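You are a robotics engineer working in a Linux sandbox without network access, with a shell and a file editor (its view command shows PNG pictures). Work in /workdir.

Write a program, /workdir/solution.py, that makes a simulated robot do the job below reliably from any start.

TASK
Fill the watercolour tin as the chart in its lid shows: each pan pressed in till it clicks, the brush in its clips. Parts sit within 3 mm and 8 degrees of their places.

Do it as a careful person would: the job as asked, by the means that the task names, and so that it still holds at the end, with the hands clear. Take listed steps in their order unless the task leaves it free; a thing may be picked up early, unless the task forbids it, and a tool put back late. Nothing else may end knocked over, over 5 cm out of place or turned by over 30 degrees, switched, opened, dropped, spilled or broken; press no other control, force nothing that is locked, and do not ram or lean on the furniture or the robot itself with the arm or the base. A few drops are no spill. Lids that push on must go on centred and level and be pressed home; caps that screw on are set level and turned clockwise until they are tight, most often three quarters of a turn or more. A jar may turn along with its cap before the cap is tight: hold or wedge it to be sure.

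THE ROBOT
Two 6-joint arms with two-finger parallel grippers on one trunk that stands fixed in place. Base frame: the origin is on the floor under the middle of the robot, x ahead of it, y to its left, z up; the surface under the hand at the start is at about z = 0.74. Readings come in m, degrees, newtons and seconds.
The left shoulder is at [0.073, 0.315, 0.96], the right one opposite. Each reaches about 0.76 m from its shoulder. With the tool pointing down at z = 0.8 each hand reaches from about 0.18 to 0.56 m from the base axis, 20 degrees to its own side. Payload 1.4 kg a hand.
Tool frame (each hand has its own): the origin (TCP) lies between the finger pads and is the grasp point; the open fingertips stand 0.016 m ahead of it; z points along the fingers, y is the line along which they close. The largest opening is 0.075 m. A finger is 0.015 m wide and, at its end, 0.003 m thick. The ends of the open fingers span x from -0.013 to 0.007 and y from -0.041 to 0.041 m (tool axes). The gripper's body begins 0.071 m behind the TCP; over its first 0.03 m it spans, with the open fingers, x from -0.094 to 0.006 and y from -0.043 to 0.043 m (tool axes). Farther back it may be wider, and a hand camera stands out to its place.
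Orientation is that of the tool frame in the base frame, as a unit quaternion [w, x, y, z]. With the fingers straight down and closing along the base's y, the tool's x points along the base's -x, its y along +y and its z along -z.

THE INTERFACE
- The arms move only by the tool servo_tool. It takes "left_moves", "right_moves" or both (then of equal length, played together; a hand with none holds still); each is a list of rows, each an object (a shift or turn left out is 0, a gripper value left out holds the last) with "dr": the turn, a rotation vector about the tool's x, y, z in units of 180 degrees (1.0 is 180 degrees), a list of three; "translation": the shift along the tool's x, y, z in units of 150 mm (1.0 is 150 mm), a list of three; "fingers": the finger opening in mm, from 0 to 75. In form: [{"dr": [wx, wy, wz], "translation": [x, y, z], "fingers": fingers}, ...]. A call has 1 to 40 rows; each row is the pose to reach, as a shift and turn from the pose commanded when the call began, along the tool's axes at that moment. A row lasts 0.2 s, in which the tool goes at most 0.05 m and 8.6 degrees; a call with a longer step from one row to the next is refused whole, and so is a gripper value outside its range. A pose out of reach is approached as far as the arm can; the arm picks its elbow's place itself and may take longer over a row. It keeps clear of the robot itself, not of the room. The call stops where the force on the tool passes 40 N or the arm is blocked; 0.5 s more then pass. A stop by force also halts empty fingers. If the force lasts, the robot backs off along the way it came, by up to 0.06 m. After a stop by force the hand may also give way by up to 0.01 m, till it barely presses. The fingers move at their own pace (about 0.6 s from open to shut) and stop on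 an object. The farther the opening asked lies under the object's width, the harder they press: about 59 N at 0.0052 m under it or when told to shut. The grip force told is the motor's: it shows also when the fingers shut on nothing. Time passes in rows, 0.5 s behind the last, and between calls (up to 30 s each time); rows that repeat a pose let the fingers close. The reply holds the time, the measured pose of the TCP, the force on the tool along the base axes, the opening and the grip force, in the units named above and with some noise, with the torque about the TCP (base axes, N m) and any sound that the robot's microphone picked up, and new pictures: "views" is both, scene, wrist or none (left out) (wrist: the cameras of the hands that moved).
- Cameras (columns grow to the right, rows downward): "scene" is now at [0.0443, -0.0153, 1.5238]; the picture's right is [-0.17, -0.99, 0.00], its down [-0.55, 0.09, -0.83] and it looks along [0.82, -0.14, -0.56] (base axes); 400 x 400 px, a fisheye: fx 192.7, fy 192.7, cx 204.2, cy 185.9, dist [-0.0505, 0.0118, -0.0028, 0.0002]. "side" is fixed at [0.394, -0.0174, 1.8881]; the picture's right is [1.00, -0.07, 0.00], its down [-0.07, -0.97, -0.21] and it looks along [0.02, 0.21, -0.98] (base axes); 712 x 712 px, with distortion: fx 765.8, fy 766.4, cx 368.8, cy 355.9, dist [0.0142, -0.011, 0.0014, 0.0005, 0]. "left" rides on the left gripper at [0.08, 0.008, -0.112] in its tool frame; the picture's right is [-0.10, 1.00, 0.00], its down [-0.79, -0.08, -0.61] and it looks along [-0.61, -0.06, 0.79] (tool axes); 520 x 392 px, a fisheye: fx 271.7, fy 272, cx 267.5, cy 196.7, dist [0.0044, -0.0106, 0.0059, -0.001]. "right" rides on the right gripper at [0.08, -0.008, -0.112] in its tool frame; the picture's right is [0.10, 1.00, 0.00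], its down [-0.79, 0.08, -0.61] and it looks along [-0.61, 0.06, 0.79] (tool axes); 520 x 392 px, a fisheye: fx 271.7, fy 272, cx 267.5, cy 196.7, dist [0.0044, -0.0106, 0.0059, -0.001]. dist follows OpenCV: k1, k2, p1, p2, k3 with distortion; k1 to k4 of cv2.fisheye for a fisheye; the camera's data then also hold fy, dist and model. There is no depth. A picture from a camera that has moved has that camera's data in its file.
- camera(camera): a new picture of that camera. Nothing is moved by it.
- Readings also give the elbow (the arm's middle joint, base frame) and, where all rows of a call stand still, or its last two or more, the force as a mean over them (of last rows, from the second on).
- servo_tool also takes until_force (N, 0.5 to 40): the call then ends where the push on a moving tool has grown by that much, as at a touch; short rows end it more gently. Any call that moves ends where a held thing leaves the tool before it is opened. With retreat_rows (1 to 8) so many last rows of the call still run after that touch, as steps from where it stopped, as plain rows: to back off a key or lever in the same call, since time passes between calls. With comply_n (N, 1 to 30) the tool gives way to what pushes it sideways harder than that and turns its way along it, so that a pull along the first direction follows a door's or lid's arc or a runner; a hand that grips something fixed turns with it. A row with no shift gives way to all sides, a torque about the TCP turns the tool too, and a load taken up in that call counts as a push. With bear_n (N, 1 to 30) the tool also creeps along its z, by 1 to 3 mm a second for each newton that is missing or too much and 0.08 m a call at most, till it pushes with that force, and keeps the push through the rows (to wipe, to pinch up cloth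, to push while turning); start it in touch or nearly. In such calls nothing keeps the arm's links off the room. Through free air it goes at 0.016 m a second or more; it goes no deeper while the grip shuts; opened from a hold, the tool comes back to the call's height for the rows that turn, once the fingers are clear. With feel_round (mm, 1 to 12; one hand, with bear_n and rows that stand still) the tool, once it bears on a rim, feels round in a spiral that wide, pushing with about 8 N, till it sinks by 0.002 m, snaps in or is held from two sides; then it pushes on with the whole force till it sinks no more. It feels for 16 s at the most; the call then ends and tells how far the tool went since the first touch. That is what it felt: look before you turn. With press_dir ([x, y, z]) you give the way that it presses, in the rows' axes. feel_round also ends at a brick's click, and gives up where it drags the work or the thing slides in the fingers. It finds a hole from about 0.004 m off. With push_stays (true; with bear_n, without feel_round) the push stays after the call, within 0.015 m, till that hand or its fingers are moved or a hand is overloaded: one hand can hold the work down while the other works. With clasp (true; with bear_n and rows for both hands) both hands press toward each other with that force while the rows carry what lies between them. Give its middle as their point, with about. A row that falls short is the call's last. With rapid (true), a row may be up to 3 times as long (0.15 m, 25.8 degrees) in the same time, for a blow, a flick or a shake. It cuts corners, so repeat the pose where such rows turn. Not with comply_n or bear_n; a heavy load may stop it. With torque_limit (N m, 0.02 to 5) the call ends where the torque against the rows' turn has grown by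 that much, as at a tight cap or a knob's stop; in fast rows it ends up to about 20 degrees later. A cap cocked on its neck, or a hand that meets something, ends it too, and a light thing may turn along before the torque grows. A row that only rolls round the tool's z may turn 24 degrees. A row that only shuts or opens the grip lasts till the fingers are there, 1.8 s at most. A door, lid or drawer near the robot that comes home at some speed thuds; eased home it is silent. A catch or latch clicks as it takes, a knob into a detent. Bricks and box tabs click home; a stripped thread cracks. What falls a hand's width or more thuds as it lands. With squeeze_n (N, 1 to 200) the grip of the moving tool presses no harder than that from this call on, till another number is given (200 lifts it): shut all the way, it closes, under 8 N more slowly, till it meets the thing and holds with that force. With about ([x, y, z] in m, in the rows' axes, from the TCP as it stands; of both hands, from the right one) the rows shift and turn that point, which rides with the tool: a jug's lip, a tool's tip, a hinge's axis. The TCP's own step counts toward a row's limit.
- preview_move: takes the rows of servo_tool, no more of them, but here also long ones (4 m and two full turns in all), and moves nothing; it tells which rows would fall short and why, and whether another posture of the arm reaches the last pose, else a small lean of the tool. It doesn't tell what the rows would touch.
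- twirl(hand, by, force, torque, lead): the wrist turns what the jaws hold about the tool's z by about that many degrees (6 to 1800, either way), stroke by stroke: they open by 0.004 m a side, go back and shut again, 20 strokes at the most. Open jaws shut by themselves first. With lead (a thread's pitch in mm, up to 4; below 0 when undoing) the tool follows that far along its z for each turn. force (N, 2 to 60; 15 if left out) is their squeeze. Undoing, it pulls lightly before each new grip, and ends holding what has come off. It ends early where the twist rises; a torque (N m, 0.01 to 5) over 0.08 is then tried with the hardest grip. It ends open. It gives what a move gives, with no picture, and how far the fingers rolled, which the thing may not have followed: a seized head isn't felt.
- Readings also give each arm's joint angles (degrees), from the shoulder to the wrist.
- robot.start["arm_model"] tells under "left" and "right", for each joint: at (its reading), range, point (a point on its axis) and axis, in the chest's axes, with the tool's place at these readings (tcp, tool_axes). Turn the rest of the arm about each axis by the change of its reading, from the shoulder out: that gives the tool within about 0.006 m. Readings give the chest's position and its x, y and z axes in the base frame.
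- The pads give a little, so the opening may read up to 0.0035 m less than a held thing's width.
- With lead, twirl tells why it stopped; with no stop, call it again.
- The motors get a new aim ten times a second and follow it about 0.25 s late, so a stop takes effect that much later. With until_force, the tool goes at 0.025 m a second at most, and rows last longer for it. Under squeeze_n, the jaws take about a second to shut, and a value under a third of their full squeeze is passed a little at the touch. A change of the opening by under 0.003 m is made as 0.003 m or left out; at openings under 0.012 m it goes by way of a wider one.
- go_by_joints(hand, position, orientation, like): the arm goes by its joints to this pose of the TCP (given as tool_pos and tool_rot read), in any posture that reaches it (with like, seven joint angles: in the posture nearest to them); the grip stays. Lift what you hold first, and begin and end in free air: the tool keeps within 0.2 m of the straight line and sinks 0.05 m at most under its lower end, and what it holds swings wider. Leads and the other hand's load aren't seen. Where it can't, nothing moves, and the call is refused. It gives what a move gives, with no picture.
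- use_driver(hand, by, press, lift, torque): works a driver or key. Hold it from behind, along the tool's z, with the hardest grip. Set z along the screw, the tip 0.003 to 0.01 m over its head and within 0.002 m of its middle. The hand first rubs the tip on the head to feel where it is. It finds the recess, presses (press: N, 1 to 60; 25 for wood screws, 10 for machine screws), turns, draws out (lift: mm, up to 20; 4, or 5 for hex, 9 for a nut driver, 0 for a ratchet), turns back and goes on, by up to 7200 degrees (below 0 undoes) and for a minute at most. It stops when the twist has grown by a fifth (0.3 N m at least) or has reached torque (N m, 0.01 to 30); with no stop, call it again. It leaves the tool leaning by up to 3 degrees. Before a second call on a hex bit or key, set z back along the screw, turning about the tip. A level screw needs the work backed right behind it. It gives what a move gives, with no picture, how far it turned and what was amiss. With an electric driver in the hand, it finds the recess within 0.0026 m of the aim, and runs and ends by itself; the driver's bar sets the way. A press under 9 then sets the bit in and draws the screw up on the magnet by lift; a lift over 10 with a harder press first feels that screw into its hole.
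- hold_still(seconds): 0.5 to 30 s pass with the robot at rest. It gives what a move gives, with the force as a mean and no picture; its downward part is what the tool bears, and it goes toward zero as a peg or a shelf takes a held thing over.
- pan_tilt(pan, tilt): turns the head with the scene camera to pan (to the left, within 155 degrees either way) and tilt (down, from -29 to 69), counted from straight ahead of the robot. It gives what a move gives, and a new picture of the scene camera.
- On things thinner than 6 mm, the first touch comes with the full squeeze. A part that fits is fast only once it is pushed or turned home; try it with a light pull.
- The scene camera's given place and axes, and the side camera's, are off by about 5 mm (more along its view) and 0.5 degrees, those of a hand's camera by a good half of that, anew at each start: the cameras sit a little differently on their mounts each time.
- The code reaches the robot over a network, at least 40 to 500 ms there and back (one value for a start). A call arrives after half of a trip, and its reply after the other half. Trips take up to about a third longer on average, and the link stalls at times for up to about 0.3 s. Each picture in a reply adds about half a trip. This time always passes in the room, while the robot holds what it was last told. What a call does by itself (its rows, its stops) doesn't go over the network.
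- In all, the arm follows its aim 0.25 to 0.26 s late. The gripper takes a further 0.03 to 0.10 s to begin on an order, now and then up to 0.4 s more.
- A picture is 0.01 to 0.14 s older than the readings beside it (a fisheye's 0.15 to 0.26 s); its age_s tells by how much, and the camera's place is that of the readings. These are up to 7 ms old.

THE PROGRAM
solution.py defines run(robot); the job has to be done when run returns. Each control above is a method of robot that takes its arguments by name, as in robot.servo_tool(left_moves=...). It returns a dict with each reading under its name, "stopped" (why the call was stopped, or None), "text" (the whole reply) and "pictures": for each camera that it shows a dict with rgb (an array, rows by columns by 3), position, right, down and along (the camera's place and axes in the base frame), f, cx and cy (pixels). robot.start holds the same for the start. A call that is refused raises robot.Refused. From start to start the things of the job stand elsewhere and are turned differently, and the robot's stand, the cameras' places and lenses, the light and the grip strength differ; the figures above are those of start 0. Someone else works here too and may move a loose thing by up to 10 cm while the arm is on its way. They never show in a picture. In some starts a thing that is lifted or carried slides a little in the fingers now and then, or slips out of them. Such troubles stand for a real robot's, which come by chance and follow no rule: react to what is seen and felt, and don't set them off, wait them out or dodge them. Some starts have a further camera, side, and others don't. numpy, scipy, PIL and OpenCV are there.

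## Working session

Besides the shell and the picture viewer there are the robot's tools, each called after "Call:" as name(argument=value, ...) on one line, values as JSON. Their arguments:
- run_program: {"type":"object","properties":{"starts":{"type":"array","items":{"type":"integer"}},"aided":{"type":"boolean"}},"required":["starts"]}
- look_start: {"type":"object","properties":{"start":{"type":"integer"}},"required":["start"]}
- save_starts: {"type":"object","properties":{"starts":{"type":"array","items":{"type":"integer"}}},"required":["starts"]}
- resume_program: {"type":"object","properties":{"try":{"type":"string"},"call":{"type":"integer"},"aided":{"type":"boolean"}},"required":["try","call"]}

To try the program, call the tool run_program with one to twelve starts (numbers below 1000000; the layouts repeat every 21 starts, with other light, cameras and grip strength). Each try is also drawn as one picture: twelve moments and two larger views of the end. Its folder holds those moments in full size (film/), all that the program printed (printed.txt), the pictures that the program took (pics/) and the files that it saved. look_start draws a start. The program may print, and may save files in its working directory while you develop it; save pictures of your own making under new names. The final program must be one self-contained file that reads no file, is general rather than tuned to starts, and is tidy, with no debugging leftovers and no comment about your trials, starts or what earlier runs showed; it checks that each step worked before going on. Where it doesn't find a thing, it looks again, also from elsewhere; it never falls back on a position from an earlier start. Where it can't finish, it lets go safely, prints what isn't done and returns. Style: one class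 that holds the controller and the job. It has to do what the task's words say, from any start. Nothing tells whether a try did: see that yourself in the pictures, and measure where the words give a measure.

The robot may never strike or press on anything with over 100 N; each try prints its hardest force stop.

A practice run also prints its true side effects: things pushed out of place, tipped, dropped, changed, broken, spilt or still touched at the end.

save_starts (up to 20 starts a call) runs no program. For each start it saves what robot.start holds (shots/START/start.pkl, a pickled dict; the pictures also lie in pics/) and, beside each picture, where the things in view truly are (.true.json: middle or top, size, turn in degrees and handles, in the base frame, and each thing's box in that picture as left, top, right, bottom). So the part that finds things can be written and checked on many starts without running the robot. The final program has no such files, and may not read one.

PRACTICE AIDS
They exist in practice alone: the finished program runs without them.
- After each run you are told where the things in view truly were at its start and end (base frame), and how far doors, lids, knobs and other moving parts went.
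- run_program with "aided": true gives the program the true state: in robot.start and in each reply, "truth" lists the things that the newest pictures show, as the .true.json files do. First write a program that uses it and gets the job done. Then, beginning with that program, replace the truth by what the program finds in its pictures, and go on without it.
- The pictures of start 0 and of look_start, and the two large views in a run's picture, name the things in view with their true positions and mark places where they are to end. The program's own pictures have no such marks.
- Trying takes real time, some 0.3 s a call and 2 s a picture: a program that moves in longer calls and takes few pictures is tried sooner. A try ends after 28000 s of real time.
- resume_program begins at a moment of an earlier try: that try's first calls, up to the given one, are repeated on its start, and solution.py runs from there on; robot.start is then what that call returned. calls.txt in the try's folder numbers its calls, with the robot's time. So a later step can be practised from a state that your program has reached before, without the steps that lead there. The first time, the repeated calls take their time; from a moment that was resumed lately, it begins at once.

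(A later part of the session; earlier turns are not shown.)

```bash
cd /workdir; ls; ls dev; cat dev/p4.py
```

```text
dev
pics
runs
shots
solution.py
start0
__pycache__
a1.py
a2.py
a3.pkl
a3.py
a4.py
a5.py
a6.py
an1.py
an2.pkl
an2.py
an3.py
an4.py
an5.py
an6.py
an7.py
an8.pkl
an8.py
ba1.py
ba2.pkl
ba2.py
ba3.pkl
ba3.py
ba4.pkl
ba4.py
c2.py
cam.py
chk.py
col1.pkl
col1.py
col2.py
collect.py
cols.pkl
data.py
dbg.py
e1.py
e2.py
ed.py
ef.py
exp1.py
exp2.py
fake.py
fb1.py
fing.py
h.py
he1.py
he2.py
inhand.pkl
k2.py
kin.py
lag1.pkl
lag1.py
lag2.py
lag3.py
log009.pkl
log014.pkl
m1.png
m2.png
mont.py
mount.py
mounts.pkl
offs.pkl
ov.py
ov2.py
p1.py
p2.py
p3.py
p3_v2.py
p4.py
p4_old.py
p4_v2.py
pb2.pkl
pb2.py
pb3.py
pba.py
pf.py
reach.py
rec.py
rect.py
rl.py
show.py
summ.py
t.png
t1.py
t10.py
t11.py
t12.py
t13.py
t14.py
t15.py
t16.py
t17.py
t18.py
t2.py
t3.py
t4.py
t4_012.pkl
t4_345.pkl
t5.py
t6.py
t7.py
t7.sh
t8.py
t9.py
tile.py
tr.py
v1.py
v2.py
v3.py
wrapper.py
x1.py
x2.py
from p3 import *


# ---------------------------------------------------------------- the job

BRUSH_SLOT = 8
GOALS = np.concatenate([WELLS, [CLIPS]])
PAN_TURNS, BRUSH_TURNS = spin(2, [0, np.pi]), spin(0, [0.0])
PAN_GRASPS = pinches((0, 90), np.arange(-30, 46, 5), 0.001)
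DEEP_GRASPS = pinches((0, 90, 180, 270), np.arange(-40, 51, 5), -0.002)
BRUSH_GRASPS = pinches((0, 180), np.arange(-15, 41, 5), -0.002)
PAN_POKES = pokes((0, 90), np.arange(-20, 31, 5), 0.006)
# Ways of setting a pan down (turns about its x and y), and what speaks against each.
POSTURES = np.array([(0, 0, 0), (90, 0, 14), (-90, 0, 14), (0, 90, 10), (0, -90, 10)]
                    + [(s * a * k, s * a * (1 - k), a / 15) for a in (20, 35) for s in (-1, 1) for k in (0, 1)])
TIN_PARTS = ([(shift((0, s * 0.0445, 0.0065)), np.array([0.103, 0.0015, 0.0065])) for s in (-1, 1)]
             + [(shift((s * 0.1015, 0, 0.0065)), np.array([0.0015, 0.046, 0.0065])) for s in (-1, 1)]
             + [(shift((0, WELL_Y, 0.0045)), np.array([0.089, 0.0175, 0.0045]))])
SIGHT_LINE = np.linspace((0.075, 0, -0.105, 0.012), (0.012, 0, -0.003, 0.012), 8)
ROBOT_BODY = [(shift((0, 0, 0.5)), np.array([0.155, 1, 0.355])), (shift((0, 0, 1)), np.array([0.11, 1, 1]))]
# What is estimated: for each arm six joint offsets and a twist of its base, then the tin's x, y and heading.
ARM_STATE = {"left": slice(0, 12), "right": slice(12, 24)}
ARM_UNITS = np.array([DEG] * 9 + [0.001] * 3)
ARM_MEAN = ARM_UNITS * (0, 0.3, 0.3, 0, 0, 0, 0, -0.45, 0, 0, 0, 1.5)
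ARM_SPREAD = ARM_UNITS * (0.55, 0.4, 0.5, 1.8, 1.6, 1.8, 0.3, 0.3, 0.05, 12, 8, 1.5)
ARM_NOISE = np.diag([0.2 * DEG] * 3 + [0.0006] * 3) ** 2


def tin_pose(state):
    return shift(state[..., -3:] * (1, 1, 0) + TABLE * UP) @ spin(2, state[..., -1])


def nearest_turn(pose, turns, other):
    """Of the poses in which a thing looks the same, the one turned most like the other."""
    options = pose @ turns
    return options[(options[:, :3, :3] * other[:3, :3]).sum((1, 2)).argmax()]


def width(thing, grasp):
    return 2 * thing.half[np.abs(grasp[:3, 1]).argmax()]


class Job:
    """Moves the arms, keeps track of the things on the table and fills the tin."""

    def __init__(self, robot):
        self.robot, self.reply = robot, robot.start
        self.base = {hand: shift(np.add(robot.start["chest position"], at)) for hand, at in SHOULDER.items()}
        self.mount, self.aim, self.drag = dict(CAMERA_MOUNT), {}, {hand: np.zeros(6) for hand in SHOULDER}
        self.state = np.r_[ARM_MEAN, ARM_MEAN, 0, 0, 0]
        self.doubt = np.diag(np.r_[ARM_SPREAD, ARM_SPREAD, 1, 1, 1]) ** 2
        self.hand, self.load, self.clicks = None, None, 0
        self.edge, self.chart = WORK_AREA[1, 0], np.zeros((len(WELLS), WHITE))
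        self.pans, self.brush, self.rests, self.lookouts = [], None, [], []
        self.seated, self.tries, self.pokes = set(), np.zeros(len(GOALS), int), np.zeros(len(GOALS), int)

    # ------------------------------------------------------------ where the arms are

    @property
    def tin(self):
        return tin_pose(self.state)

    def joints(self, hand):
        """The joint angles, sharpened by the tool's position and corrected for the joints' play."""
        q = (np.delete(self.reply[hand + "_joint angles"], 2) - JOINT_ZERO) * JOINT_SIGN[hand] * DEG
        slopes = jacobian(self.base[hand], q)
        off = self.reply[hand + "_tool_pos"] - place(forward(self.base[hand], q))
        q += slopes.T @ np.linalg.solve(slopes @ slopes.T + np.eye(3) / 16, off)
        return q - PLAY * np.clip((self.aim.get(hand, q) - q) / DEAD_BAND, -1, 1)

    def tool(self, hand, q=None, state=None):
        """Where the tool truly is at joint angles q."""
        x = (self.state if state is None else state)[..., ARM_STATE[hand]]
        return forward(self.base[hand] @ twist(x[..., 6:]), (self.joints(hand) if q is None else q) + x[..., :6])

    def reach(self, hand, poses):
        """The joint angles that truly bring the tool to the poses."""
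        x = self.state[ARM_STATE[hand]]
        return backward(self.base[hand] @ twist(x[6:]), poses) - x[:6]

    def learn(self, residuals, noise, gate=np.inf):
        """Improve the estimate of the arms and the tin by one Kalman step, unless the residuals are implausible."""
        r = residuals(self.state + 1e-6 * np.eye(len(self.state) + 1, len(self.state), -1))
        slopes = (r[1:] - r[0]).T / 1e-6
        weight = np.linalg.inv(slopes @ self.doubt @ slopes.T + noise)
        if r[0] @ weight @ r[0] > gate:
            return False
        gain = self.doubt @ slopes.T @ weight
        self.state = self.state - gain @ r[0]
        self.doubt = self.doubt - gain @ slopes @ self.doubt
        self.doubt = (self.doubt + self.doubt.T) / 2
        return True

    # ------------------------------------------------------------ moving

    def anchor(self, hand):
        """Command the pose that the hand has, so that its aim is known."""
        self.aim[hand] = self.joints(hand)
        pose = forward(self.base[hand], self.aim[hand])
        self.reply = self.robot.go_by_joints(
            hand=hand, position=place(pose).tolist(), like=list(self.reply[hand + "_joint angles"]),
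            orientation=np.roll(Rotation.from_matrix(pose[:3, :3]).as_quat(), 1).tolist())

    def play(self, aims, fingers=None, views="none"):
        """Send the working arm through a list of aims for its joints, in rows as short as need be."""
        hand, path = self.hand, [self.aim[self.hand]]
        for aim in np.clip(aims, JOINT_LOW, JOINT_HIGH):
            poses = forward(self.base[hand], np.linspace(path[-1], aim, 9))
            steps = untwist(inverse(poses[:-1]) @ poses[1:])
            count = int(8 * max(norm(steps[:, 3:]).max() / 0.044, norm(steps[:, :3]).max() / (7.7 * DEG))) + 1
            path += list(np.linspace(path[-1], aim, count + 1)[1:])
        while len(path) > 1:
            part, path = np.array(path[:41]), path[40:]
            poses = forward(self.base[hand], part)
            rows = [{"dr": (x[:3] / np.pi).tolist(), "translation": (x[3:] / 0.15).tolist()}
                    for x in untwist(inverse(poses[0]) @ poses[1:])]
            if fingers is not None:
                rows[0]["fingers"] = float(min(1000 * fingers, 75))
            self.reply = self.robot.servo_tool(**{hand + "_moves": rows}, views=views)
            self.aim[hand] = part[-1]
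            self.clicks += any(word in str(self.reply.get("heard")) for word in ("snap", "click"))
            if self.reply["stopped"] or "out of reach" in self.reply["text"]:
                del self.aim[hand]
                self.aim[hand] = self.joints(hand)
                raise RuntimeError(self.reply["stopped"] or "the arm fell short of its pose")

    def grip(self, opening):
        self.play([self.aim[self.hand]], opening)

    def lifted(self, q):
        """The joint angles raised till the hand and its load clear everything on and around the table."""
        balls = hand_balls(0.05)
        lowest = (apply(self.tool(self.hand, q), balls[:, :3])[:, 2] - balls[:, 3]).min()
        return rise(q, max(SAFE_HEIGHT + (0.012 if self.load else 0) - lowest, 0))

    def follow(self, path, fingers=None):
        """Move through joint angles, each joint's aim leading it by as much as it lags."""
        q = self.joints(self.hand)
        lead, aims = self.aim[self.hand] - q, []
        for before, after in zip([q] + path, path):
            lead = np.where(np.abs(after - before) > 0.2 * DEG, np.choose(after > before, usual_lag(after)), lead)
            aims.append(after + lead)
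        self.play(aims + aims[-1:], fingers)

    def climb(self, q):
        """The way from joint angles straight up to a safe height."""
        return list(np.linspace(q, self.lifted(q), 5))

    def travel(self, q, fingers=None):
        """Go up, across and straight down to joint angles; the fingers move only once the hand is up."""
        up, down = self.climb(self.joints(self.hand)), self.climb(q)[::-1]
        across = [self.lifted(between) for between in np.linspace(up[-1], down[0], 6)[1:-1]]
        if np.abs(up[-1] - up[0]).max() > DEG:
            self.follow(up[1:])
        self.follow((across if np.abs(up[-1] - down[0]).max() > 3 * DEG else []) + down, fingers)

    def use(self, hand):
        """Make this the working hand, after putting the other one out of the way."""
        if self.hand not in (hand, None):
            self.travel(np.array([42 if self.hand == "left" else -42, 5, 12, -17, 0, 0]) * DEG)
        if hand not in (self.hand, None):
            self.anchor(hand)
        self.hand = hand

    def lead(self, q, forwards, share=1.0):
        """How far the aims must lead the joints to turn them one way, or a share of that."""
        lag = usual_lag(q)
        return lag.mean(0) + share * (np.choose(forwards, lag) + self.drag[self.hand] * (forwards == (RUN_UP > 0)) - lag.mean(0))

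    def holding(self):
        """The aims, eased so that no joint is about to slip."""
        q = self.joints(self.hand)
        return np.clip(self.aim[self.hand], q + self.lead(q, False, 0.55), q + self.lead(q, True, 0.55))

    def settle(self, goal):
        """Move the joints finely. Those of the wrist stick and slip, so they always end with the same short run."""
        q = self.joints(self.hand)
        moving, start = np.abs(goal - q) > FINEST_STEP, goal - RUN_UP
        first, last = start > q, np.where(RUN_UP, RUN_UP > 0, goal > q)
        there, end = start + self.lead(q, first), goal + self.lead(q, last)
        count = min(3 + int(np.abs(start - q)[moving].max(initial=0) / (0.5 * DEG)), 12)
        aims = [*np.linspace(q + self.lead(q, first, 0.7), there, count), there,
                *np.linspace(start + self.lead(q, last), end, 5), end, end, goal + self.lead(q, last, 0.55)]
        self.play(np.where(moving, aims, self.holding()))
        missed = np.clip(goal - self.joints(self.hand), -0.4 * DEG, 0.4 * DEG)
        self.drag[self.hand] += 0.25 * moving * (RUN_UP != 0) * (missed - 0.3 * self.drag[self.hand])

    def sunk(self, q, held, level):
        """The joint angles with the shoulder alone turned till a frame that rides with the tool is at a level."""
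        q = q.copy()
        for _ in range(2):
            heights = (self.tool(self.hand, q + np.outer((0, 1e-4), np.eye(6)[1])) @ held)[:, 2, 3]
            q[1] += (level - heights[0]) * 1e-4 / (heights[1] - heights[0])
        return q

    def line_up(self, target, held, hover, slack):
        """Hover over the target so that a frame that rides with the tool is centred on it after sinking 4 mm.

        The swing and the elbow cannot be set finely, so the other joints make up for their small errors.
        """
        hand, fine = self.hand, [1, 3, 4, 5]
        gate = shift((hover - 0.004) * UP) @ target
        ideal = self.reach(hand, gate @ inverse(held))
        if leeway(ideal) < -DEG:
            raise RuntimeError("the place has gone out of reach")

        def errors(q):
            poses = self.tool(hand, q) @ held
            return np.concatenate([place(poses) - place(gate), untwist(poses @ inverse(gate))[..., 2:3]], -1)

        for attempt in range(8):
            q = self.joints(hand)
            miss = errors(self.sunk(q, held, gate[2, 3]))
            if norm(miss * (1, 1, 0, 0.03)) < slack * (1 + attempt / 8) and abs(errors(q)[2] - 0.0045) < 0.0015 + slack:
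                return
            goal = np.where(np.abs(ideal - q) > 1.5 * FINEST_STEP * (1, 0, 1, 0, 0, 0), ideal, q)
            for _ in range(3):
                near = errors(goal + np.vstack([np.zeros(6), 1e-5 * np.eye(6)[fine]]))
                goal[fine] -= np.linalg.solve((near[1:] - near[0]).T / 1e-5, near[0])
            self.settle(self.sunk(goal, held, gate[2, 3] + 0.0045))

    def sink(self, target, held):
        """Lower a frame that rides with the tool to the target's level, by the shoulder alone."""
        shoulder = np.arange(6) == 1
        for attempt in range(3):
            q, aim = self.joints(self.hand), self.aim[self.hand]
            way = self.sunk(q, held, target[2, 3] + 0.0005) - q
            if way[1] < (0.17 if attempt else 0.08) * DEG:
                return
            start, end = aim if attempt else q + self.lead(q, True, 0.7), q + way + self.lead(q, True)
            aims = np.linspace(start, np.maximum(end, start + 0.17 * DEG), 3 + min(int(way[1] / (0.1 * DEG)), 10))
            self.play(np.where(shoulder, [*aims, aims[-1]], self.holding()))

    def push(self, q):
        """How far the joints' aims must lead them for each newton that the hand is to press down."""
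        return -jacobian(self.base[self.hand], q)[..., 2, :] / STIFFNESS

    def press(self, forces):
        """Press straight down, harder and harder till something clicks, and ease off."""
        rest, q, clicks = self.aim[self.hand], self.joints(self.hand), self.clicks
        push = self.push(q)
        most = ((10.3 * DEG - (rest - q) * np.sign(push)) / (np.abs(push) + 1e-9)).min()
        for force in np.unique(np.minimum(forces, most)):
            self.play(np.linspace(self.aim[self.hand], rest + force * push, 5)[[1, 2, 3, 4, 4]])
            if self.clicks > clicks:
                break
        self.play(np.linspace(self.aim[self.hand], self.joints(self.hand), 7)[1:])

    # ------------------------------------------------------------ looking

    def view(self):
        """A picture from the working hand, with the hand and its load masked."""
        hand = self.hand
        self.play([self.aim[hand]], views="wrist")
        view = make_view(self.reply["pictures"][hand], self.tool(hand) @ self.mount[hand])
        view.gap = self.reply[hand + "_finger_gap"]
        cover_hand(view, self.mount[hand], view.gap)
        classify(view)
        if self.load:
            self.check_load()
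            self.track_load(view)
        return view

    def head_view(self):
        self.reply = self.robot.pan_tilt(pan=0, tilt=62)
        picture = self.reply["pictures"]["scene"]
        axes = Rotation.from_matrix(np.array([picture["right"], picture["down"], picture["along"]]).T)
< truncated lines 387-637 >
...gn(pose[2, axis])
        across = np.eye(3)[axis - 1]
        return frame(np.stack([across, np.cross(up, across), up], 1)) @ DEEP_GRASPS, 0.0

    def stops(self, thing, goal):
        """Poses on the free table where a thing can be set down, and the cost of taking it from each to its goal."""
        spots = grid(self.edge - np.array([0.33, 0.295]), np.arange(-0.3, 0.31, 0.05), [TABLE + thing.half[2]])
        room = clearance(shift(spots + 0.02 * UP), np.zeros((1, 4)), self.obstacles(thing)[4:])[:, 0]
        stops = (shift(spots[room > thing.half.max() + 0.02])[:, None] @ spin(2, np.arange(0, 360, 30) * DEG)).reshape(-1, 4, 4)
        grasps, extra = self.grasps(thing, np.eye(4))
        onward = np.full(len(stops), 30.0)
        for hand in self.base:
            put = self.rate(hand, thing, goal @ thing.turns, grasps, extra, True).min(0)
            best = np.argsort(put)[:2]
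            onward = np.minimum(onward, self.rate(hand, thing, stops[:, None] @ thing.turns, grasps[best], put[best]).min((1, 2)))
        return stops, onward

    def plan(self, thing, slot, direct=True):
        """The best hand, grasp and pose to set the thing at: in its slot, or on the table to be taken anew from there.

        If the thing is in the hand already, only the pose is left to choose.
        """
        goal, offers, plans = shift(0.003 * UP) @ self.tin @ GOALS[slot], [], []
        if thing is self.load:
            offers.append((self.hand, inverse(thing.held)[None], np.zeros(1)))
        else:
            grasps, extra = self.grasps(thing, thing.pose)
            for hand in self.base:
                take = self.rate(hand, thing, thing.pose @ thing.turns, grasps, extra + 0.3 * (hand != self.hand))
                offers.append((hand, thing.turns[take.argmin(0)] @ grasps, take.min(0)))

        def consider(hand, grasps, poses, cost, final):
            *where, which = np.unravel_index(cost.argmin(), cost.shape)
            plans.append(SimpleNamespace(cost=cost.min(), hand=hand, grasp=grasps[which], pose=poses[tuple(where)], final=final))

        for hand, grasps, take in offers:
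            poses = goal @ thing.turns
            consider(hand, grasps, poses, self.rate(hand, thing, poses, grasps, take + (0 if direct else np.inf), True), True)
        if min(plan.cost for plan in plans) > 8:
            stops, onward = self.stops(thing, goal)
            postures = POSTURES[:1 if thing is self.brush else None]
            leans = spin(0, postures[:, 0] * DEG) @ spin(1, postures[:, 1] * DEG)
            leans[:, 2, 3] = np.abs(leans[:, 2, :3]) @ thing.half - thing.half[2] + 0.0015
            poses = stops[:, None, None] @ leans[:, None] @ thing.turns
            for hand, grasps, take in offers if len(stops) else []:
                best = np.argsort(take)[:16]
                extra = 4 + onward[:, None, None, None] + postures[:, 2, None, None] + take[best]
                consider(hand, grasps[best], poses, self.rate(hand, thing, poses, grasps[best], extra), False)
        plan = min(plans, key=lambda plan: plan.cost)
        if not np.isfinite(plan.cost):
            raise RuntimeError("there is no way to take the thing to its place")
        return plan

    def colours(self):
        """The paint that the chart shows for each well."""
        return linear_sum_assignment(self.chart)[1]

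    def assign(self):
        """The loose thing for each slot that is still empty, as far as it is known."""
        colours = list(self.colours())
        left = [paint for paint in range(WHITE) if paint not in [colours[slot] for slot in self.seated - {BRUSH_SLOT}]]
        costs = np.array([pan.colour - pan.colour.min() for pan in self.pans]).reshape(-1, WHITE)
        certainty = np.sort(costs, 1)[:, 1]
        gains = 3 + 0.2 * np.minimum(certainty, 25)[:, None] - costs[:, left] + 0.1 * np.isin(left, colours)
        pairs = [(i, left[k]) for i, k in zip(*linear_sum_assignment(np.maximum(gains, 0), True)) if gains[i, k] > 0]
        known = [paint for i, paint in pairs if certainty[i] > 2.5]
        no_doubt = not self.lookouts or all(paint in known or paint in colours for paint in left)
        things = {colours.index(paint): self.pans[i] for i, paint in pairs if paint in colours and (paint in known or no_doubt)}
        if self.brush and BRUSH_SLOT not in self.seated:
            things[BRUSH_SLOT] = self.brush
        return things

    # ------------------------------------------------------------ the steps of the job

    def prepare(self):
        """Calibrate the cameras and the arms on the tin, read its chart and look over the table."""
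        for hand in self.base:
            side = 1 if hand == "left" else -1
            reference = backward(self.base[hand], shift((0.44, 0.3 * side, 0.79)) @ DOWN)
            self.learn(lambda state: place(self.tool(hand, reference, state)) - (0.44, 0.3 * side, 0.792), 0.0025 ** 2 * np.eye(3))
            self.use(hand)
            self.find_mount()
        self.use_head()
        for hand in reversed(self.base):
            self.use(hand)
            self.find_tin()
            for roll, lean, along in ((75, 0, 0.04), (0, 28, 0), (-75, 0, -0.04)):
                self.see_tin(self.look_at(place(self.tin @ shift((along, 0, 0))), roll * DEG, lean))
            for x, y in ((0.1, 0.13), (0.24, 0.13), (0.24, 0.29), (0.1, 0.29)):
                self.take_stock(self.look_at((self.edge - x, y if hand == "left" else -y)))
        for roll, along in grid((-100, -50, 0, 50, 100), (-0.05, 0.05)):
            if np.sort(self.chart, 1)[:, 1].min() > 7:
                break
            self.use("left" if self.tin[1, 3] > 0 else "right")
            self.see_tin(self.look_at(place(self.tin @ shift((along, 0.03, 0))), roll * DEG))
        self.plan_search(place(self.tin))

    def plan_search(self, near):
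        """List the places to look at for a missing thing, the nearest first."""
        places = grid(self.edge - np.array([0.08, 0.21, 0.34]), np.arange(-0.4, 0.41, 0.16), (0, 80, -80))
        self.lookouts = sorted(places, key=lambda at: norm(at[:2] - near[:2]) + 0.15 * (at[2] != 0))

    def inspect(self, slot, thing, hand, tool):
        """Look at a thing again, from above the pose from which it is to be handled. Gives the thing for the slot."""
        self.use(hand)
        self.take_stock(self.look_at(place(thing.pose), self.reach(hand, tool)[5]), place(thing.pose))
        found = self.assign().get(slot)
        if not found or norm(place(found.pose) - place(thing.pose)) > 0.05:
            raise RuntimeError("the thing is not where it was, or has another colour")
        return found

    def fetch(self, slot, thing):
        """Take a thing into the fingers, measuring it again on the way down."""
        plan = self.plan(thing, slot)
        thing = self.inspect(slot, thing, plan.hand, thing.pose @ plan.grasp)
        plan = self.plan(thing, slot)
        self.use(plan.hand)
        held = inverse(plan.grasp)
        self.travel(rise(self.reach(self.hand, thing.pose @ plan.grasp), 0.035), width(thing, plan.grasp) + 0.012)
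        above = np.abs(thing.pose[2, :3]) @ thing.half + thing.pose[2, 3] - apply(thing.pose @ plan.grasp, [0.016 * UP])[0, 2]
        for hover, slack in ((min(above, 0.018) + 0.006, 0.002), (0.004, 0.001)):
            before = thing.pose
            if not self.measure(thing, self.view()):
                self.lose(thing, place(before), "the thing is not where it was")
            if norm(untwist(inverse(before) @ thing.pose)[:3]) > 15 * DEG:
                raise RuntimeError("the thing lies otherwise than it seemed")
            self.line_up(thing.pose, held, hover, slack)
        self.sink(thing.pose, held)
        held = inverse(self.tool(self.hand)) @ thing.pose
        self.grip(0)
        axis = held[:3, np.abs(held[1, :3]).argmax()]
        square = Rotation.from_rotvec(np.cross(axis, (0, np.sign(axis[1]), 0))).as_matrix()
        thing.held = thing.grasped = frame(square @ held[:3, :3], place(held) * (1, 0, 1))
        self.load, thing.slot, thing.attempts = thing, slot, 0
        self.pokes[slot] = 0
        self.check_load()

    def deliver(self):
        """Carry the load to its slot and press it home, or set it down on the table for another grasp."""
        thing = self.load
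        thing.attempts += 1
        plan = self.plan(thing, thing.slot, thing.attempts < 3)
        view = self.look_at(place(plan.pose), self.reach(self.hand, plan.pose @ plan.grasp)[5])
        self.loosen_tin(0.001)
        if not plan.final:
            self.take_stock(view, place(plan.pose))
        elif self.see_tin(view) is None:
            self.find_tin()
        plan = self.plan(thing, thing.slot, thing.attempts < 3)
        self.travel(rise(self.reach(self.hand, plan.pose @ plan.grasp), 0.03))
        if not plan.final:
            self.line_up(plan.pose, thing.held, 0.008, 0.003)
            self.sink(shift(-0.001 * UP) @ plan.pose, thing.held)
            return self.let_go()
        for attempt in range(3):
            if attempt:
                self.follow(list(rise(self.joints(self.hand), np.array([0.006, 0.012, 0.018]))))
            clicks = self.clicks
            goal = self.lower(thing, thing.slot, plan.pose, ((0.016, 0.0015), (0.0085, 0.0008), (0.0085, 0.0007)))
            self.check_load()
            if thing is self.brush:
                self.press((6, 11))
                break
            height = (self.tool(self.hand) @ thing.held)[2, 3] - goal[2, 3]
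            too_deep = apply(inverse(thing.held), FINGERTIP)[:, 2].min() < -0.001
            self.press((8,) if too_deep else (8, 14, 19))
            if self.clicks > clicks:
                self.seat(thing.slot, thing)
            if self.clicks > clicks or height < 0.002 or too_deep:
                break
        self.let_go()

    def lower(self, thing, slot, pose, hovers):
        """Line the hand up over a slot, looking again at each height, and lower it. Gives the slot's pose."""
        for hover, slack in hovers:
            tin = self.see_tin(self.view())
            goal = nearest_turn((self.tin if tin is None else tin) @ GOALS[slot], thing.turns, pose)
            if norm(place(goal) - place(pose)) > 0.012:
                raise RuntimeError("the tin has moved")
            self.line_up(goal, thing.held, hover, slack)
        self.sink(goal, thing.held)
        return goal

    def in_well(self, slot, pan):
        """Whether a pan lies in or on its well, so that a push would send it home."""
        off = untwist(inverse(nearest_turn(self.tin @ WELLS[slot], PAN_TURNS, pan.pose)) @ pan.pose)
        return norm(off[3:5]) < 0.004 and abs(off[5]) < 0.007 and norm(off[:3]) < 15 * DEG

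    def in_clips(self, view):
        """Whether the view shows the brush in its clips, centred and the right way round."""
        tin = self.see_tin(view)
        if tin is None:
            return False
        fit = track_brush(view, tin @ CLIPS, (1e-5, 1e-5, 0.03, 0.01, 0.003, 0.0002))
        return fit.sides > 35 and fit.ends == 2 and norm(place(fit.pose) - place(tin @ CLIPS)) < 0.002

    def poke(self, slot, pan):
        """Press a pan that lies in its well home with the fingertips."""
        self.pokes[slot] += 1
        poses = self.tin @ WELLS[slot] @ PAN_TURNS
        costs = np.array([self.rate(hand, pan, poses, PAN_POKES, 2.0 * (hand != self.hand), True) for hand in self.base])
        which, turn, tool = np.unravel_index(costs.argmin(), costs.shape)
        if not np.isfinite(costs.min()):
            raise RuntimeError("there is no way to press the pan home")
        self.use(list(self.base)[which])
        pan.held, clicks = inverse(PAN_POKES[tool]), self.clicks
        self.travel(rise(self.reach(self.hand, poses[turn] @ PAN_POKES[tool]), 0.03), 0.012)
        self.lower(pan, slot, poses[turn], ((0.012, 0.002), (0.008, 0.0012)))
        self.press((8, 14, 19, 24))
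        if self.clicks > clicks:
            self.seat(slot, pan)
        else:
            self.review(pan)

    def seat(self, slot, thing):
        self.seated.add(slot)
        self.forget(thing)

    def let_go(self):
        """Open the fingers; unless the load has clicked home, see how it lies then."""
        thing, self.load = self.load, None
        thing.pose = resting(self.tool(self.hand) @ thing.held)[0]
        self.grip(self.reply[self.hand + "_finger_gap"] + 0.009)
        if thing.slot not in self.seated:
            self.review(thing)

    def review(self, thing):
        """Measure a thing anew after touching it."""
        self.plan_search(place(thing.pose))
        if thing is self.brush:
            thing.distance = np.inf
        else:
            thing.sightings, thing.past = [], np.minimum(thing.colour - thing.colour.min(), 8)
        view = self.look_at(place(thing.pose), self.joints(self.hand)[5])
        if thing is self.brush and self.in_clips(view):
            self.seat(BRUSH_SLOT, thing)
        else:
            self.take_stock(view, place(thing.pose))

    def recover(self):
        """After a failed step: lift the hand, settle its aim and see whether it still has its load."""
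        self.follow(self.climb(self.joints(self.hand)))
        self.anchor(self.hand)
        if self.load:
            self.check_load()

    def advance(self):
        """Do the next piece of work. Tells whether there was any."""
        empty = [slot for slot in range(len(GOALS)) if slot not in self.seated and self.tries[slot] < 7]
        things = self.assign()
        ready = [slot for slot in empty if slot in things and (slot != BRUSH_SLOT or len(empty) == 1 or not self.lookouts)]
        if self.load:
            self.deliver()
        elif ready:
            slot = min(ready, key=lambda slot: (self.tries[slot], things[slot].pose[1, 3] * (1 if self.hand == "right" else -1) > 0))
            self.tries[slot] += 1
            self.plan_search(place(things[slot].pose))
            if slot != BRUSH_SLOT and self.in_well(slot, things[slot]) and self.pokes[slot] < 2:
                self.poke(slot, things[slot])
            else:
                self.fetch(slot, things[slot])
        elif empty and self.lookouts:
            x, y, roll = self.lookouts.pop(0)
            if abs(y) > 0.1:
                self.use("left" if y > 0 else "right")
            self.take_stock(self.look_at((x, y), roll * DEG))
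        else:
            return False
        return True

    def run(self):
        self.prepare()
        failed = False
        for _ in range(70):
            try:
                if failed:
                    self.recover()
                failed = False
                if not self.advance():
                    break
            except RuntimeError as trouble:
                print("Trying again:", trouble)
                failed = True
        self.use(None)
        print("seated", sorted(self.seated))


def run(robot):
    Job(robot).run()
```

```bash
cd /workdir; sed -n 255,520p dev/p4.py
```

```text
        view = make_view(self.reply["pictures"][hand], self.tool(hand) @ self.mount[hand])
        view.gap = self.reply[hand + "_finger_gap"]
        cover_hand(view, self.mount[hand], view.gap)
        classify(view)
        if self.load:
            self.check_load()
            self.track_load(view)
        return view

    def head_view(self):
        self.reply = self.robot.pan_tilt(pan=0, tilt=62)
        picture = self.reply["pictures"]["scene"]
        axes = Rotation.from_matrix(np.array([picture["right"], picture["down"], picture["along"]]).T)
        view = make_view(picture, frame(axes.as_matrix(), picture["position"]))
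        classify(view)
        return view

    def look_at(self, point, roll=0.0, lean=0):
        """A view of a point from a safe height, the hand leaning outwards and rolling only as far as it must."""
        point = np.array([point[0], point[1], TABLE + 0.01])
        away = point - place(self.base[self.hand])
        rolls, leans = grid([np.clip(roll / DEG, -105, 105), 0, 50, -50, 100, -100], np.arange(lean, 66, 3)).T * DEG
        poses = (shift(point) @ spin(2, np.arctan2(away[1], away[0])) @ spin(1, -leans) @ spin(2, rolls)
                 @ DOWN @ shift(np.outer(-0.14 / np.cos(leans), UP)))
        q = self.reach(self.hand, poses)
        fine = (leeway(q) > 6 * DEG) & (clearance(poses, hand_balls(0.075), ROBOT_BODY).min(1) > 0.02)
        if not fine.any():
            raise RuntimeError("there is no way to look at that place")
        lid, half = tin_boxes(self.tin)[1]
        blocked = hidden(point, place(poses @ self.mount[self.hand]), [(lid, half + 0.008)])
        best = np.where(fine, leans + 0.2 * np.abs(rolls - roll) + blocked, np.inf).argmin()
        self.travel(self.lifted(q[best]), None if self.load else 0.075)
        return self.view()

    def find_mount(self):
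        """Measure where the working hand's camera sits, from its view of the fingers against the table."""
        side, best = 1 if self.hand == "left" else -1, 0.5
        for spot in ((0.36, 0.36 * side), (0.36, 0.22 * side), (0.42, 0.42 * side)):
            views = [self.look_at(spot, lean=10)]
            self.play([self.aim[self.hand]] * 4, 0.02)
            mount, share = fit_mount(views + [self.view()], CAMERA_MOUNT[self.hand])
            if share > best:
                self.mount[self.hand], best = mount, share
            if share > 0.75:
                return

    def loosen_tin(self, distance, pose=None):
        """Allow for the tin having moved about this far, or having gone to a new pose."""
        self.doubt[-3:, -3:] += np.diag([distance, distance, 10 * distance]) ** 2
        if pose is not None:
            self.state[-3:] = pose[0, 3], pose[1, 3], np.arctan2(pose[1, 0], pose[0, 0])

    def see_tin(self, view, search=False):
        """The tin's pose as the view has it, or None. What the view shows also calibrates the arm and reads the chart."""
        fit = track_tin(view, self.tin)
        if search or (fit.shown > 110 and not fit.good):
            fits = [fit] + [track_tin(view, guess) for guess in search_tin(view)]
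            fit = max(fits, key=lambda fit: fit.count * fit.sure)
        if not fit.good or (search and not fit.sure):
            return None
        hand, q, seen = self.hand, self.joints(self.hand), inverse(view.pose) @ fit.pose
        noise = np.linalg.inv(fit.stiffness) + ARM_NOISE

        def residuals(state):
            return untwist(inverse(self.tool(hand, q, state) @ self.mount[hand] @ seen) @ tin_pose(state))

        if not self.learn(residuals, noise, 25):
            if not fit.sure:
                return None
            self.loosen_tin(0.03, fit.pose)
            if not self.learn(residuals, noise, 50):
                return None
        view.pose = self.tool(hand) @ self.mount[hand]
        tin = self.tin @ twist(-ARM_NOISE @ np.linalg.solve(noise, residuals(self.state)))
        if unit(place(view.pose) - place(tin @ CARD)) @ (tin @ CARD)[:3, 2] > 0.3 and not self.tries.any():
            self.chart += paint_costs(view, tin @ SQUARES)
        return tin

    def find_tin(self):
        """Look for the tin around its last place, then where the head sees it."""
        for attempt, roll in enumerate((0, 60, -60, 0, 90, -90)):
            if attempt % 2:
                self.use_head()
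            if self.see_tin(self.look_at(place(self.tin), roll * DEG), True) is not None:
                return
        raise RuntimeError("the tin is not to be found")

    def use_head(self):
        """Get the hands out of the way and look for the tin and the table's far edge with the head."""
        hand = self.hand
        self.use(None)
        view = self.head_view()
        self.edge = far_edge(view)
        self.loosen_tin(0.03, search_tin(view)[0])
        self.use(hand)

    def on_table(self, points):
        return (points[:, 0] > self.edge - 0.42) & (points[:, 0] < self.edge) & (np.abs(points[:, 1]) < 0.6)

    def in_tin(self, points):
        return (np.abs(apply(inverse(self.tin), points)[:, :2]) < (0.104, 0.047)).all(1)

    def masked(self, view, inside):
        """A copy of the view for finding things inside the tin or beside it, with the rest of the tin masked."""
        view, (tray, lid) = copy(view), tin_boxes(self.tin)
        view.free, view.ground, view.sought, view.wells = view.free.copy(), WOOD, range(WOOD), []
        cover_boxes(view, [lid] + (self.seated_boxes() if inside else [tray]))
        if inside:
            empty = [slot for slot in range(len(WELLS)) if slot not in self.seated]
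            view.ground, view.sought = WHITE, [self.colours()[slot] for slot in empty if self.tries[slot]]
            view.wells = shift(0.001 * UP) @ self.tin @ WELLS[empty]
        return view

    def seated_boxes(self):
        return [(self.tin @ GOALS[slot], BRUSH if slot == BRUSH_SLOT else PAN) for slot in self.seated]

    def take_stock(self, view, around=None):
        """Note the pans and the brush that the view shows, or just those around a point, and forget what has gone."""
        def wanted(points):
            return self.on_table(points) & (True if around is None else norm(points - around) < 0.13)

        self.see_tin(view)
        table, tray = self.masked(view, False), self.masked(view, True)
        fit = find_brush(tray, wanted) if BRUSH_SLOT not in self.seated else None
        if fit:
            self.note_brush(fit.pose, norm(place(fit.pose) - place(view.pose)))
        sightings = find_pans(table, lambda points: wanted(points) & ~self.in_tin(points))
        cover_boxes(tray, [(self.tin @ pose, half) for pose, half in TIN_PARTS[:4]] + ([(self.brush.pose, BRUSH)] if self.brush else []))
        sightings += find_pans(tray, lambda points: wanted(points) & self.in_tin(points))
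        unseen = [pan for pan in self.pans if pan is not self.load]
        for sighting in sightings:
            line = unit(place(sighting.pose) - place(view.pose))
            offs = [place(pan.pose) - place(sighting.pose) for pan in unseen]
            same = [pan for pan, off in zip(unseen, offs) if norm(np.cross(off, line)) < 0.011 and norm(off) < 0.025]
            if not same:
                same = [SimpleNamespace(half=PAN, turns=PAN_TURNS, pose=sighting.pose, sightings=[], past=np.zeros(WHITE))]
                self.pans += same
            unseen = [pan for pan in unseen if pan is not same[0]]
            self.note(same[0], sighting)
        for pan in unseen:
            if wanted(place(pan.pose)[None])[0] and norm(place(pan.pose) - place(view.pose)) < 0.31:
                twin = any(norm(place(pan.pose) - place(other.pose)) < 0.014 for other in self.pans if other is not pan)
                if twin or not self.measure(pan, view):
                    self.forget(pan)

    def note_brush(self, pose, distance):
        """Keep the closest sighting of the brush, and where the rests are if it lies on them."""
        if not self.brush or distance < self.brush.distance or norm(place(pose) - place(self.brush.pose)) > 0.02:
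            self.brush = SimpleNamespace(half=BRUSH, turns=BRUSH_TURNS, pose=pose, distance=distance)
            if not self.tries[BRUSH_SLOT] and pose[2, 3] > TABLE + 0.016:
                self.rests = [(pose @ shift((x, 0, -0.01)), np.array([0.004, 0.009, 0.01])) for x in (-0.033, 0.033)]

    def note(self, pan, sighting):
        """Add a sighting to what is known of a pan. One that lies flat does so at one of a few levels."""
        pan.sightings = pan.sightings[-6:] + [sighting]
        pose, sightings = fuse(pan.sightings)
        pan.pose, pan.colour = nearest_turn(pose, PAN_TURNS, pan.pose), pan.past + sum(s.colour for s in sightings)
        eye = place(sighting.view.pose)
        line = unit(place(sightings[-1].pose) - eye)
        point = eye + line * (line @ (place(pose) - eye))
        bottom = point[2] - np.abs(pose[2, :3]) @ PAN - TABLE
        level = min(0, BOARD, key=lambda level: abs(level - bottom))
        if self.in_tin(point[None])[0]:
            on_others = any(norm(place(other) - point) < 0.022 for other, _ in self.seated_boxes())
            level = np.clip(bottom, 0.006, 0.017 if on_others else 0.0095)
        elif bottom > 0 and (resting(pose)[2] > DEG or abs(level - bottom) > 0.004):
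            level = bottom
        pan.pose[:3, 3] = point + 0.9 * line * (level - bottom) / line[2]

    def forget(self, thing):
        self.pans = [pan for pan in self.pans if pan is not thing]
        if thing is self.brush:
            self.brush = None

    def measure(self, thing, view):
        """Bring a thing's pose up to date from a close view, unless that is blocked. Tells whether it is still there."""
        view = self.masked(view, self.in_tin(place(thing.pose)[None])[0])
        if in_sight(view, project(view, apply(thing.pose, CORNERS * thing.half * 0.7))).mean() < 0.5:
            return True
        if thing is self.brush:
            fit = track_brush(view, thing.pose, (1e-5, 1e-5, 0.1, 0.006, 0.006, 0.006))
            thing.pose = fit.pose
            return fit.sides > 25
        sightings = judge_pans(view, refit_pan(view, thing.pose)[None])
        sightings = [s for s in sightings if s.misfit < 0.27 and (s.paint < 100 or s.colour.max() > 2)]
        sightings += find_pans(view, lambda points: norm(points - place(thing.pose)) < 0.02)
        sightings = [s for s in sightings if norm(place(s.pose) - place(thing.pose)) < 0.015]
        if sightings:
            self.note(thing, min(sightings, key=lambda s: s.cost))
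        return bool(sightings)

    def lose(self, thing, near, why):
        """Give up what is known of a thing, so that it is looked for anew."""
        self.forget(thing)
        self.plan_search(near)
        raise RuntimeError(why)

    def check_load(self):
        """Make sure that the fingers still hold their load."""
        load, tool = self.load, self.tool(self.hand)
        if abs(self.reply[self.hand + "_finger_gap"] + 0.0015 - width(load, inverse(load.held))) > 0.0035:
            self.load = None
            self.lose(load, place(tool), "the fingers do not hold the thing")

    def track_load(self, view):
        """See how the load sits in the fingers, and mask it."""
        load, tool = self.load, self.tool(self.hand)
        guess, across = tool @ load.grasped, np.abs(load.grasped[1, :3]) > 0.7
        spread = np.r_[np.where(across, 0.03, 0.004), np.where(across, 0.0004, 0.0012)]
        if load is self.brush:
            fit = track_brush(view, guess, spread * (0.01, 1, 1, 2, 1, 1))
            if fit.sides > 14:
                load.held = inverse(tool) @ fit.pose
        elif unit(place(view.pose) - place(guess)) @ guess[:3, 2] > 0.25:
            fit = track_paint(view, guess, load.colour.argmin(), spread)
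            if fit.count > 7:
                load.held = inverse(tool) @ fit.pose
        cover(view, apply(inverse(view.pose) @ tool @ load.held, CORNERS * (load.half + 0.002)), 1)

    # ------------------------------------------------------------ planning

    def obstacles(self, but):
        """Everything that the hand must not touch on its way to a thing, as boxes."""
        room = [(shift((0.5, 0, TABLE - 0.103)), np.array([1, 1, 0.1])),
                (shift((self.edge + 0.195, 0, 0.5)), np.array([0.2, 1, 0.352]))]
        tin = [(self.tin @ pose, half) for pose, half in TIN_PARTS] + tin_boxes(self.tin)[1:]
        loose = [(thing.pose, thing.half) for thing in self.pans + [self.brush] if thing and thing is not but]
        return ROBOT_BODY + room + tin + self.seated_boxes() + self.rests + loose

    def rate(self, hand, thing, poses, grasps, extra=0.0, pressing=False):
        """The cost of each grasp (last axis) at each pose of a thing: the lower, the more room and the better the view."""
        tools = poses[..., None, :, :] @ grasps
        q = self.reach(hand, tools)
        slant = np.arccos(np.clip(tools[..., 2, :3] @ (0.55, 0, -0.835), -1, 1)) / DEG
        cost = extra + 3 * np.exp(-np.abs(leeway(q)) / (5 * DEG)) + (np.maximum(slant - 35, 0) / 20) ** 2
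        cost = np.where(leeway(q) > 3 * DEG, cost, np.inf)
        cost[cost > np.sort(cost, None)[:300][-1]] = np.inf
        boxes, widths = self.obstacles(thing), np.array([width(thing, grasp) for grasp in grasps])
        for size in np.unique(widths):
            these = np.isfinite(cost) & (widths == size)
            balls = hand_balls(size + 0.011)
            path = self.tool(hand, rise(q[these][:, None], np.array([0, 0.012, 0.03, 0.055, 0.085, 0.12])))
            room = clearance(path, balls, boxes).min(1)
            fingers, body = room[:, balls[:, 2] > -0.07].min(1), room[:, balls[:, 2] <= -0.07].min(1)
            cost[these] += np.where((fingers > -0.001) & (body > 0.001),
                                    3 * np.exp(-fingers / 0.002) + 8 * np.exp(-body / 0.005), np.inf)
        these = np.isfinite(cost)
        above = self.tool(hand, rise(q[these][:, None], np.array([0.008, 0.03])))
        cost[these] += 2.5 * (clearance(above, SIGHT_LINE, tin_boxes(self.tin)[1:]).min(2) < 0).sum(1)
        if pressing:
            these = np.isfinite(cost)
            lead = -18 * jacobian(self.base[hand], q[these])[:, 2] / STIFFNESS
            free = clearance(forward(self.base[hand], q[these] + lead), hand_balls(0.03), ROBOT_BODY).min(1) > 0
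            cost[these] += np.where(free, norm(lead[:, 3:] / (6 * DEG)) ** 2 + (lead[:, 1] / (7 * DEG)) ** 4, np.inf)
        return cost

    def grasps(self, thing, pose):
        """The grasps for a thing that lies at a pose, in its own frame, and what speaks against each."""
        if thing is self.brush:
            return BRUSH_GRASPS, 0.0
        if pose[2, 2] > 0.57:
            return PAN_GRASPS, 3 * np.abs(PAN_GRASPS[:, 0, 1])
        axis = np.abs(pose[2, :3]).argmax()
        up = np.eye(3)[axis] * np.sign(pose[2, axis])
        across = np.eye(3)[axis - 1]
        return frame(np.stack([across, np.cross(up, across), up], 1)) @ DEEP_GRASPS, 0.0
```

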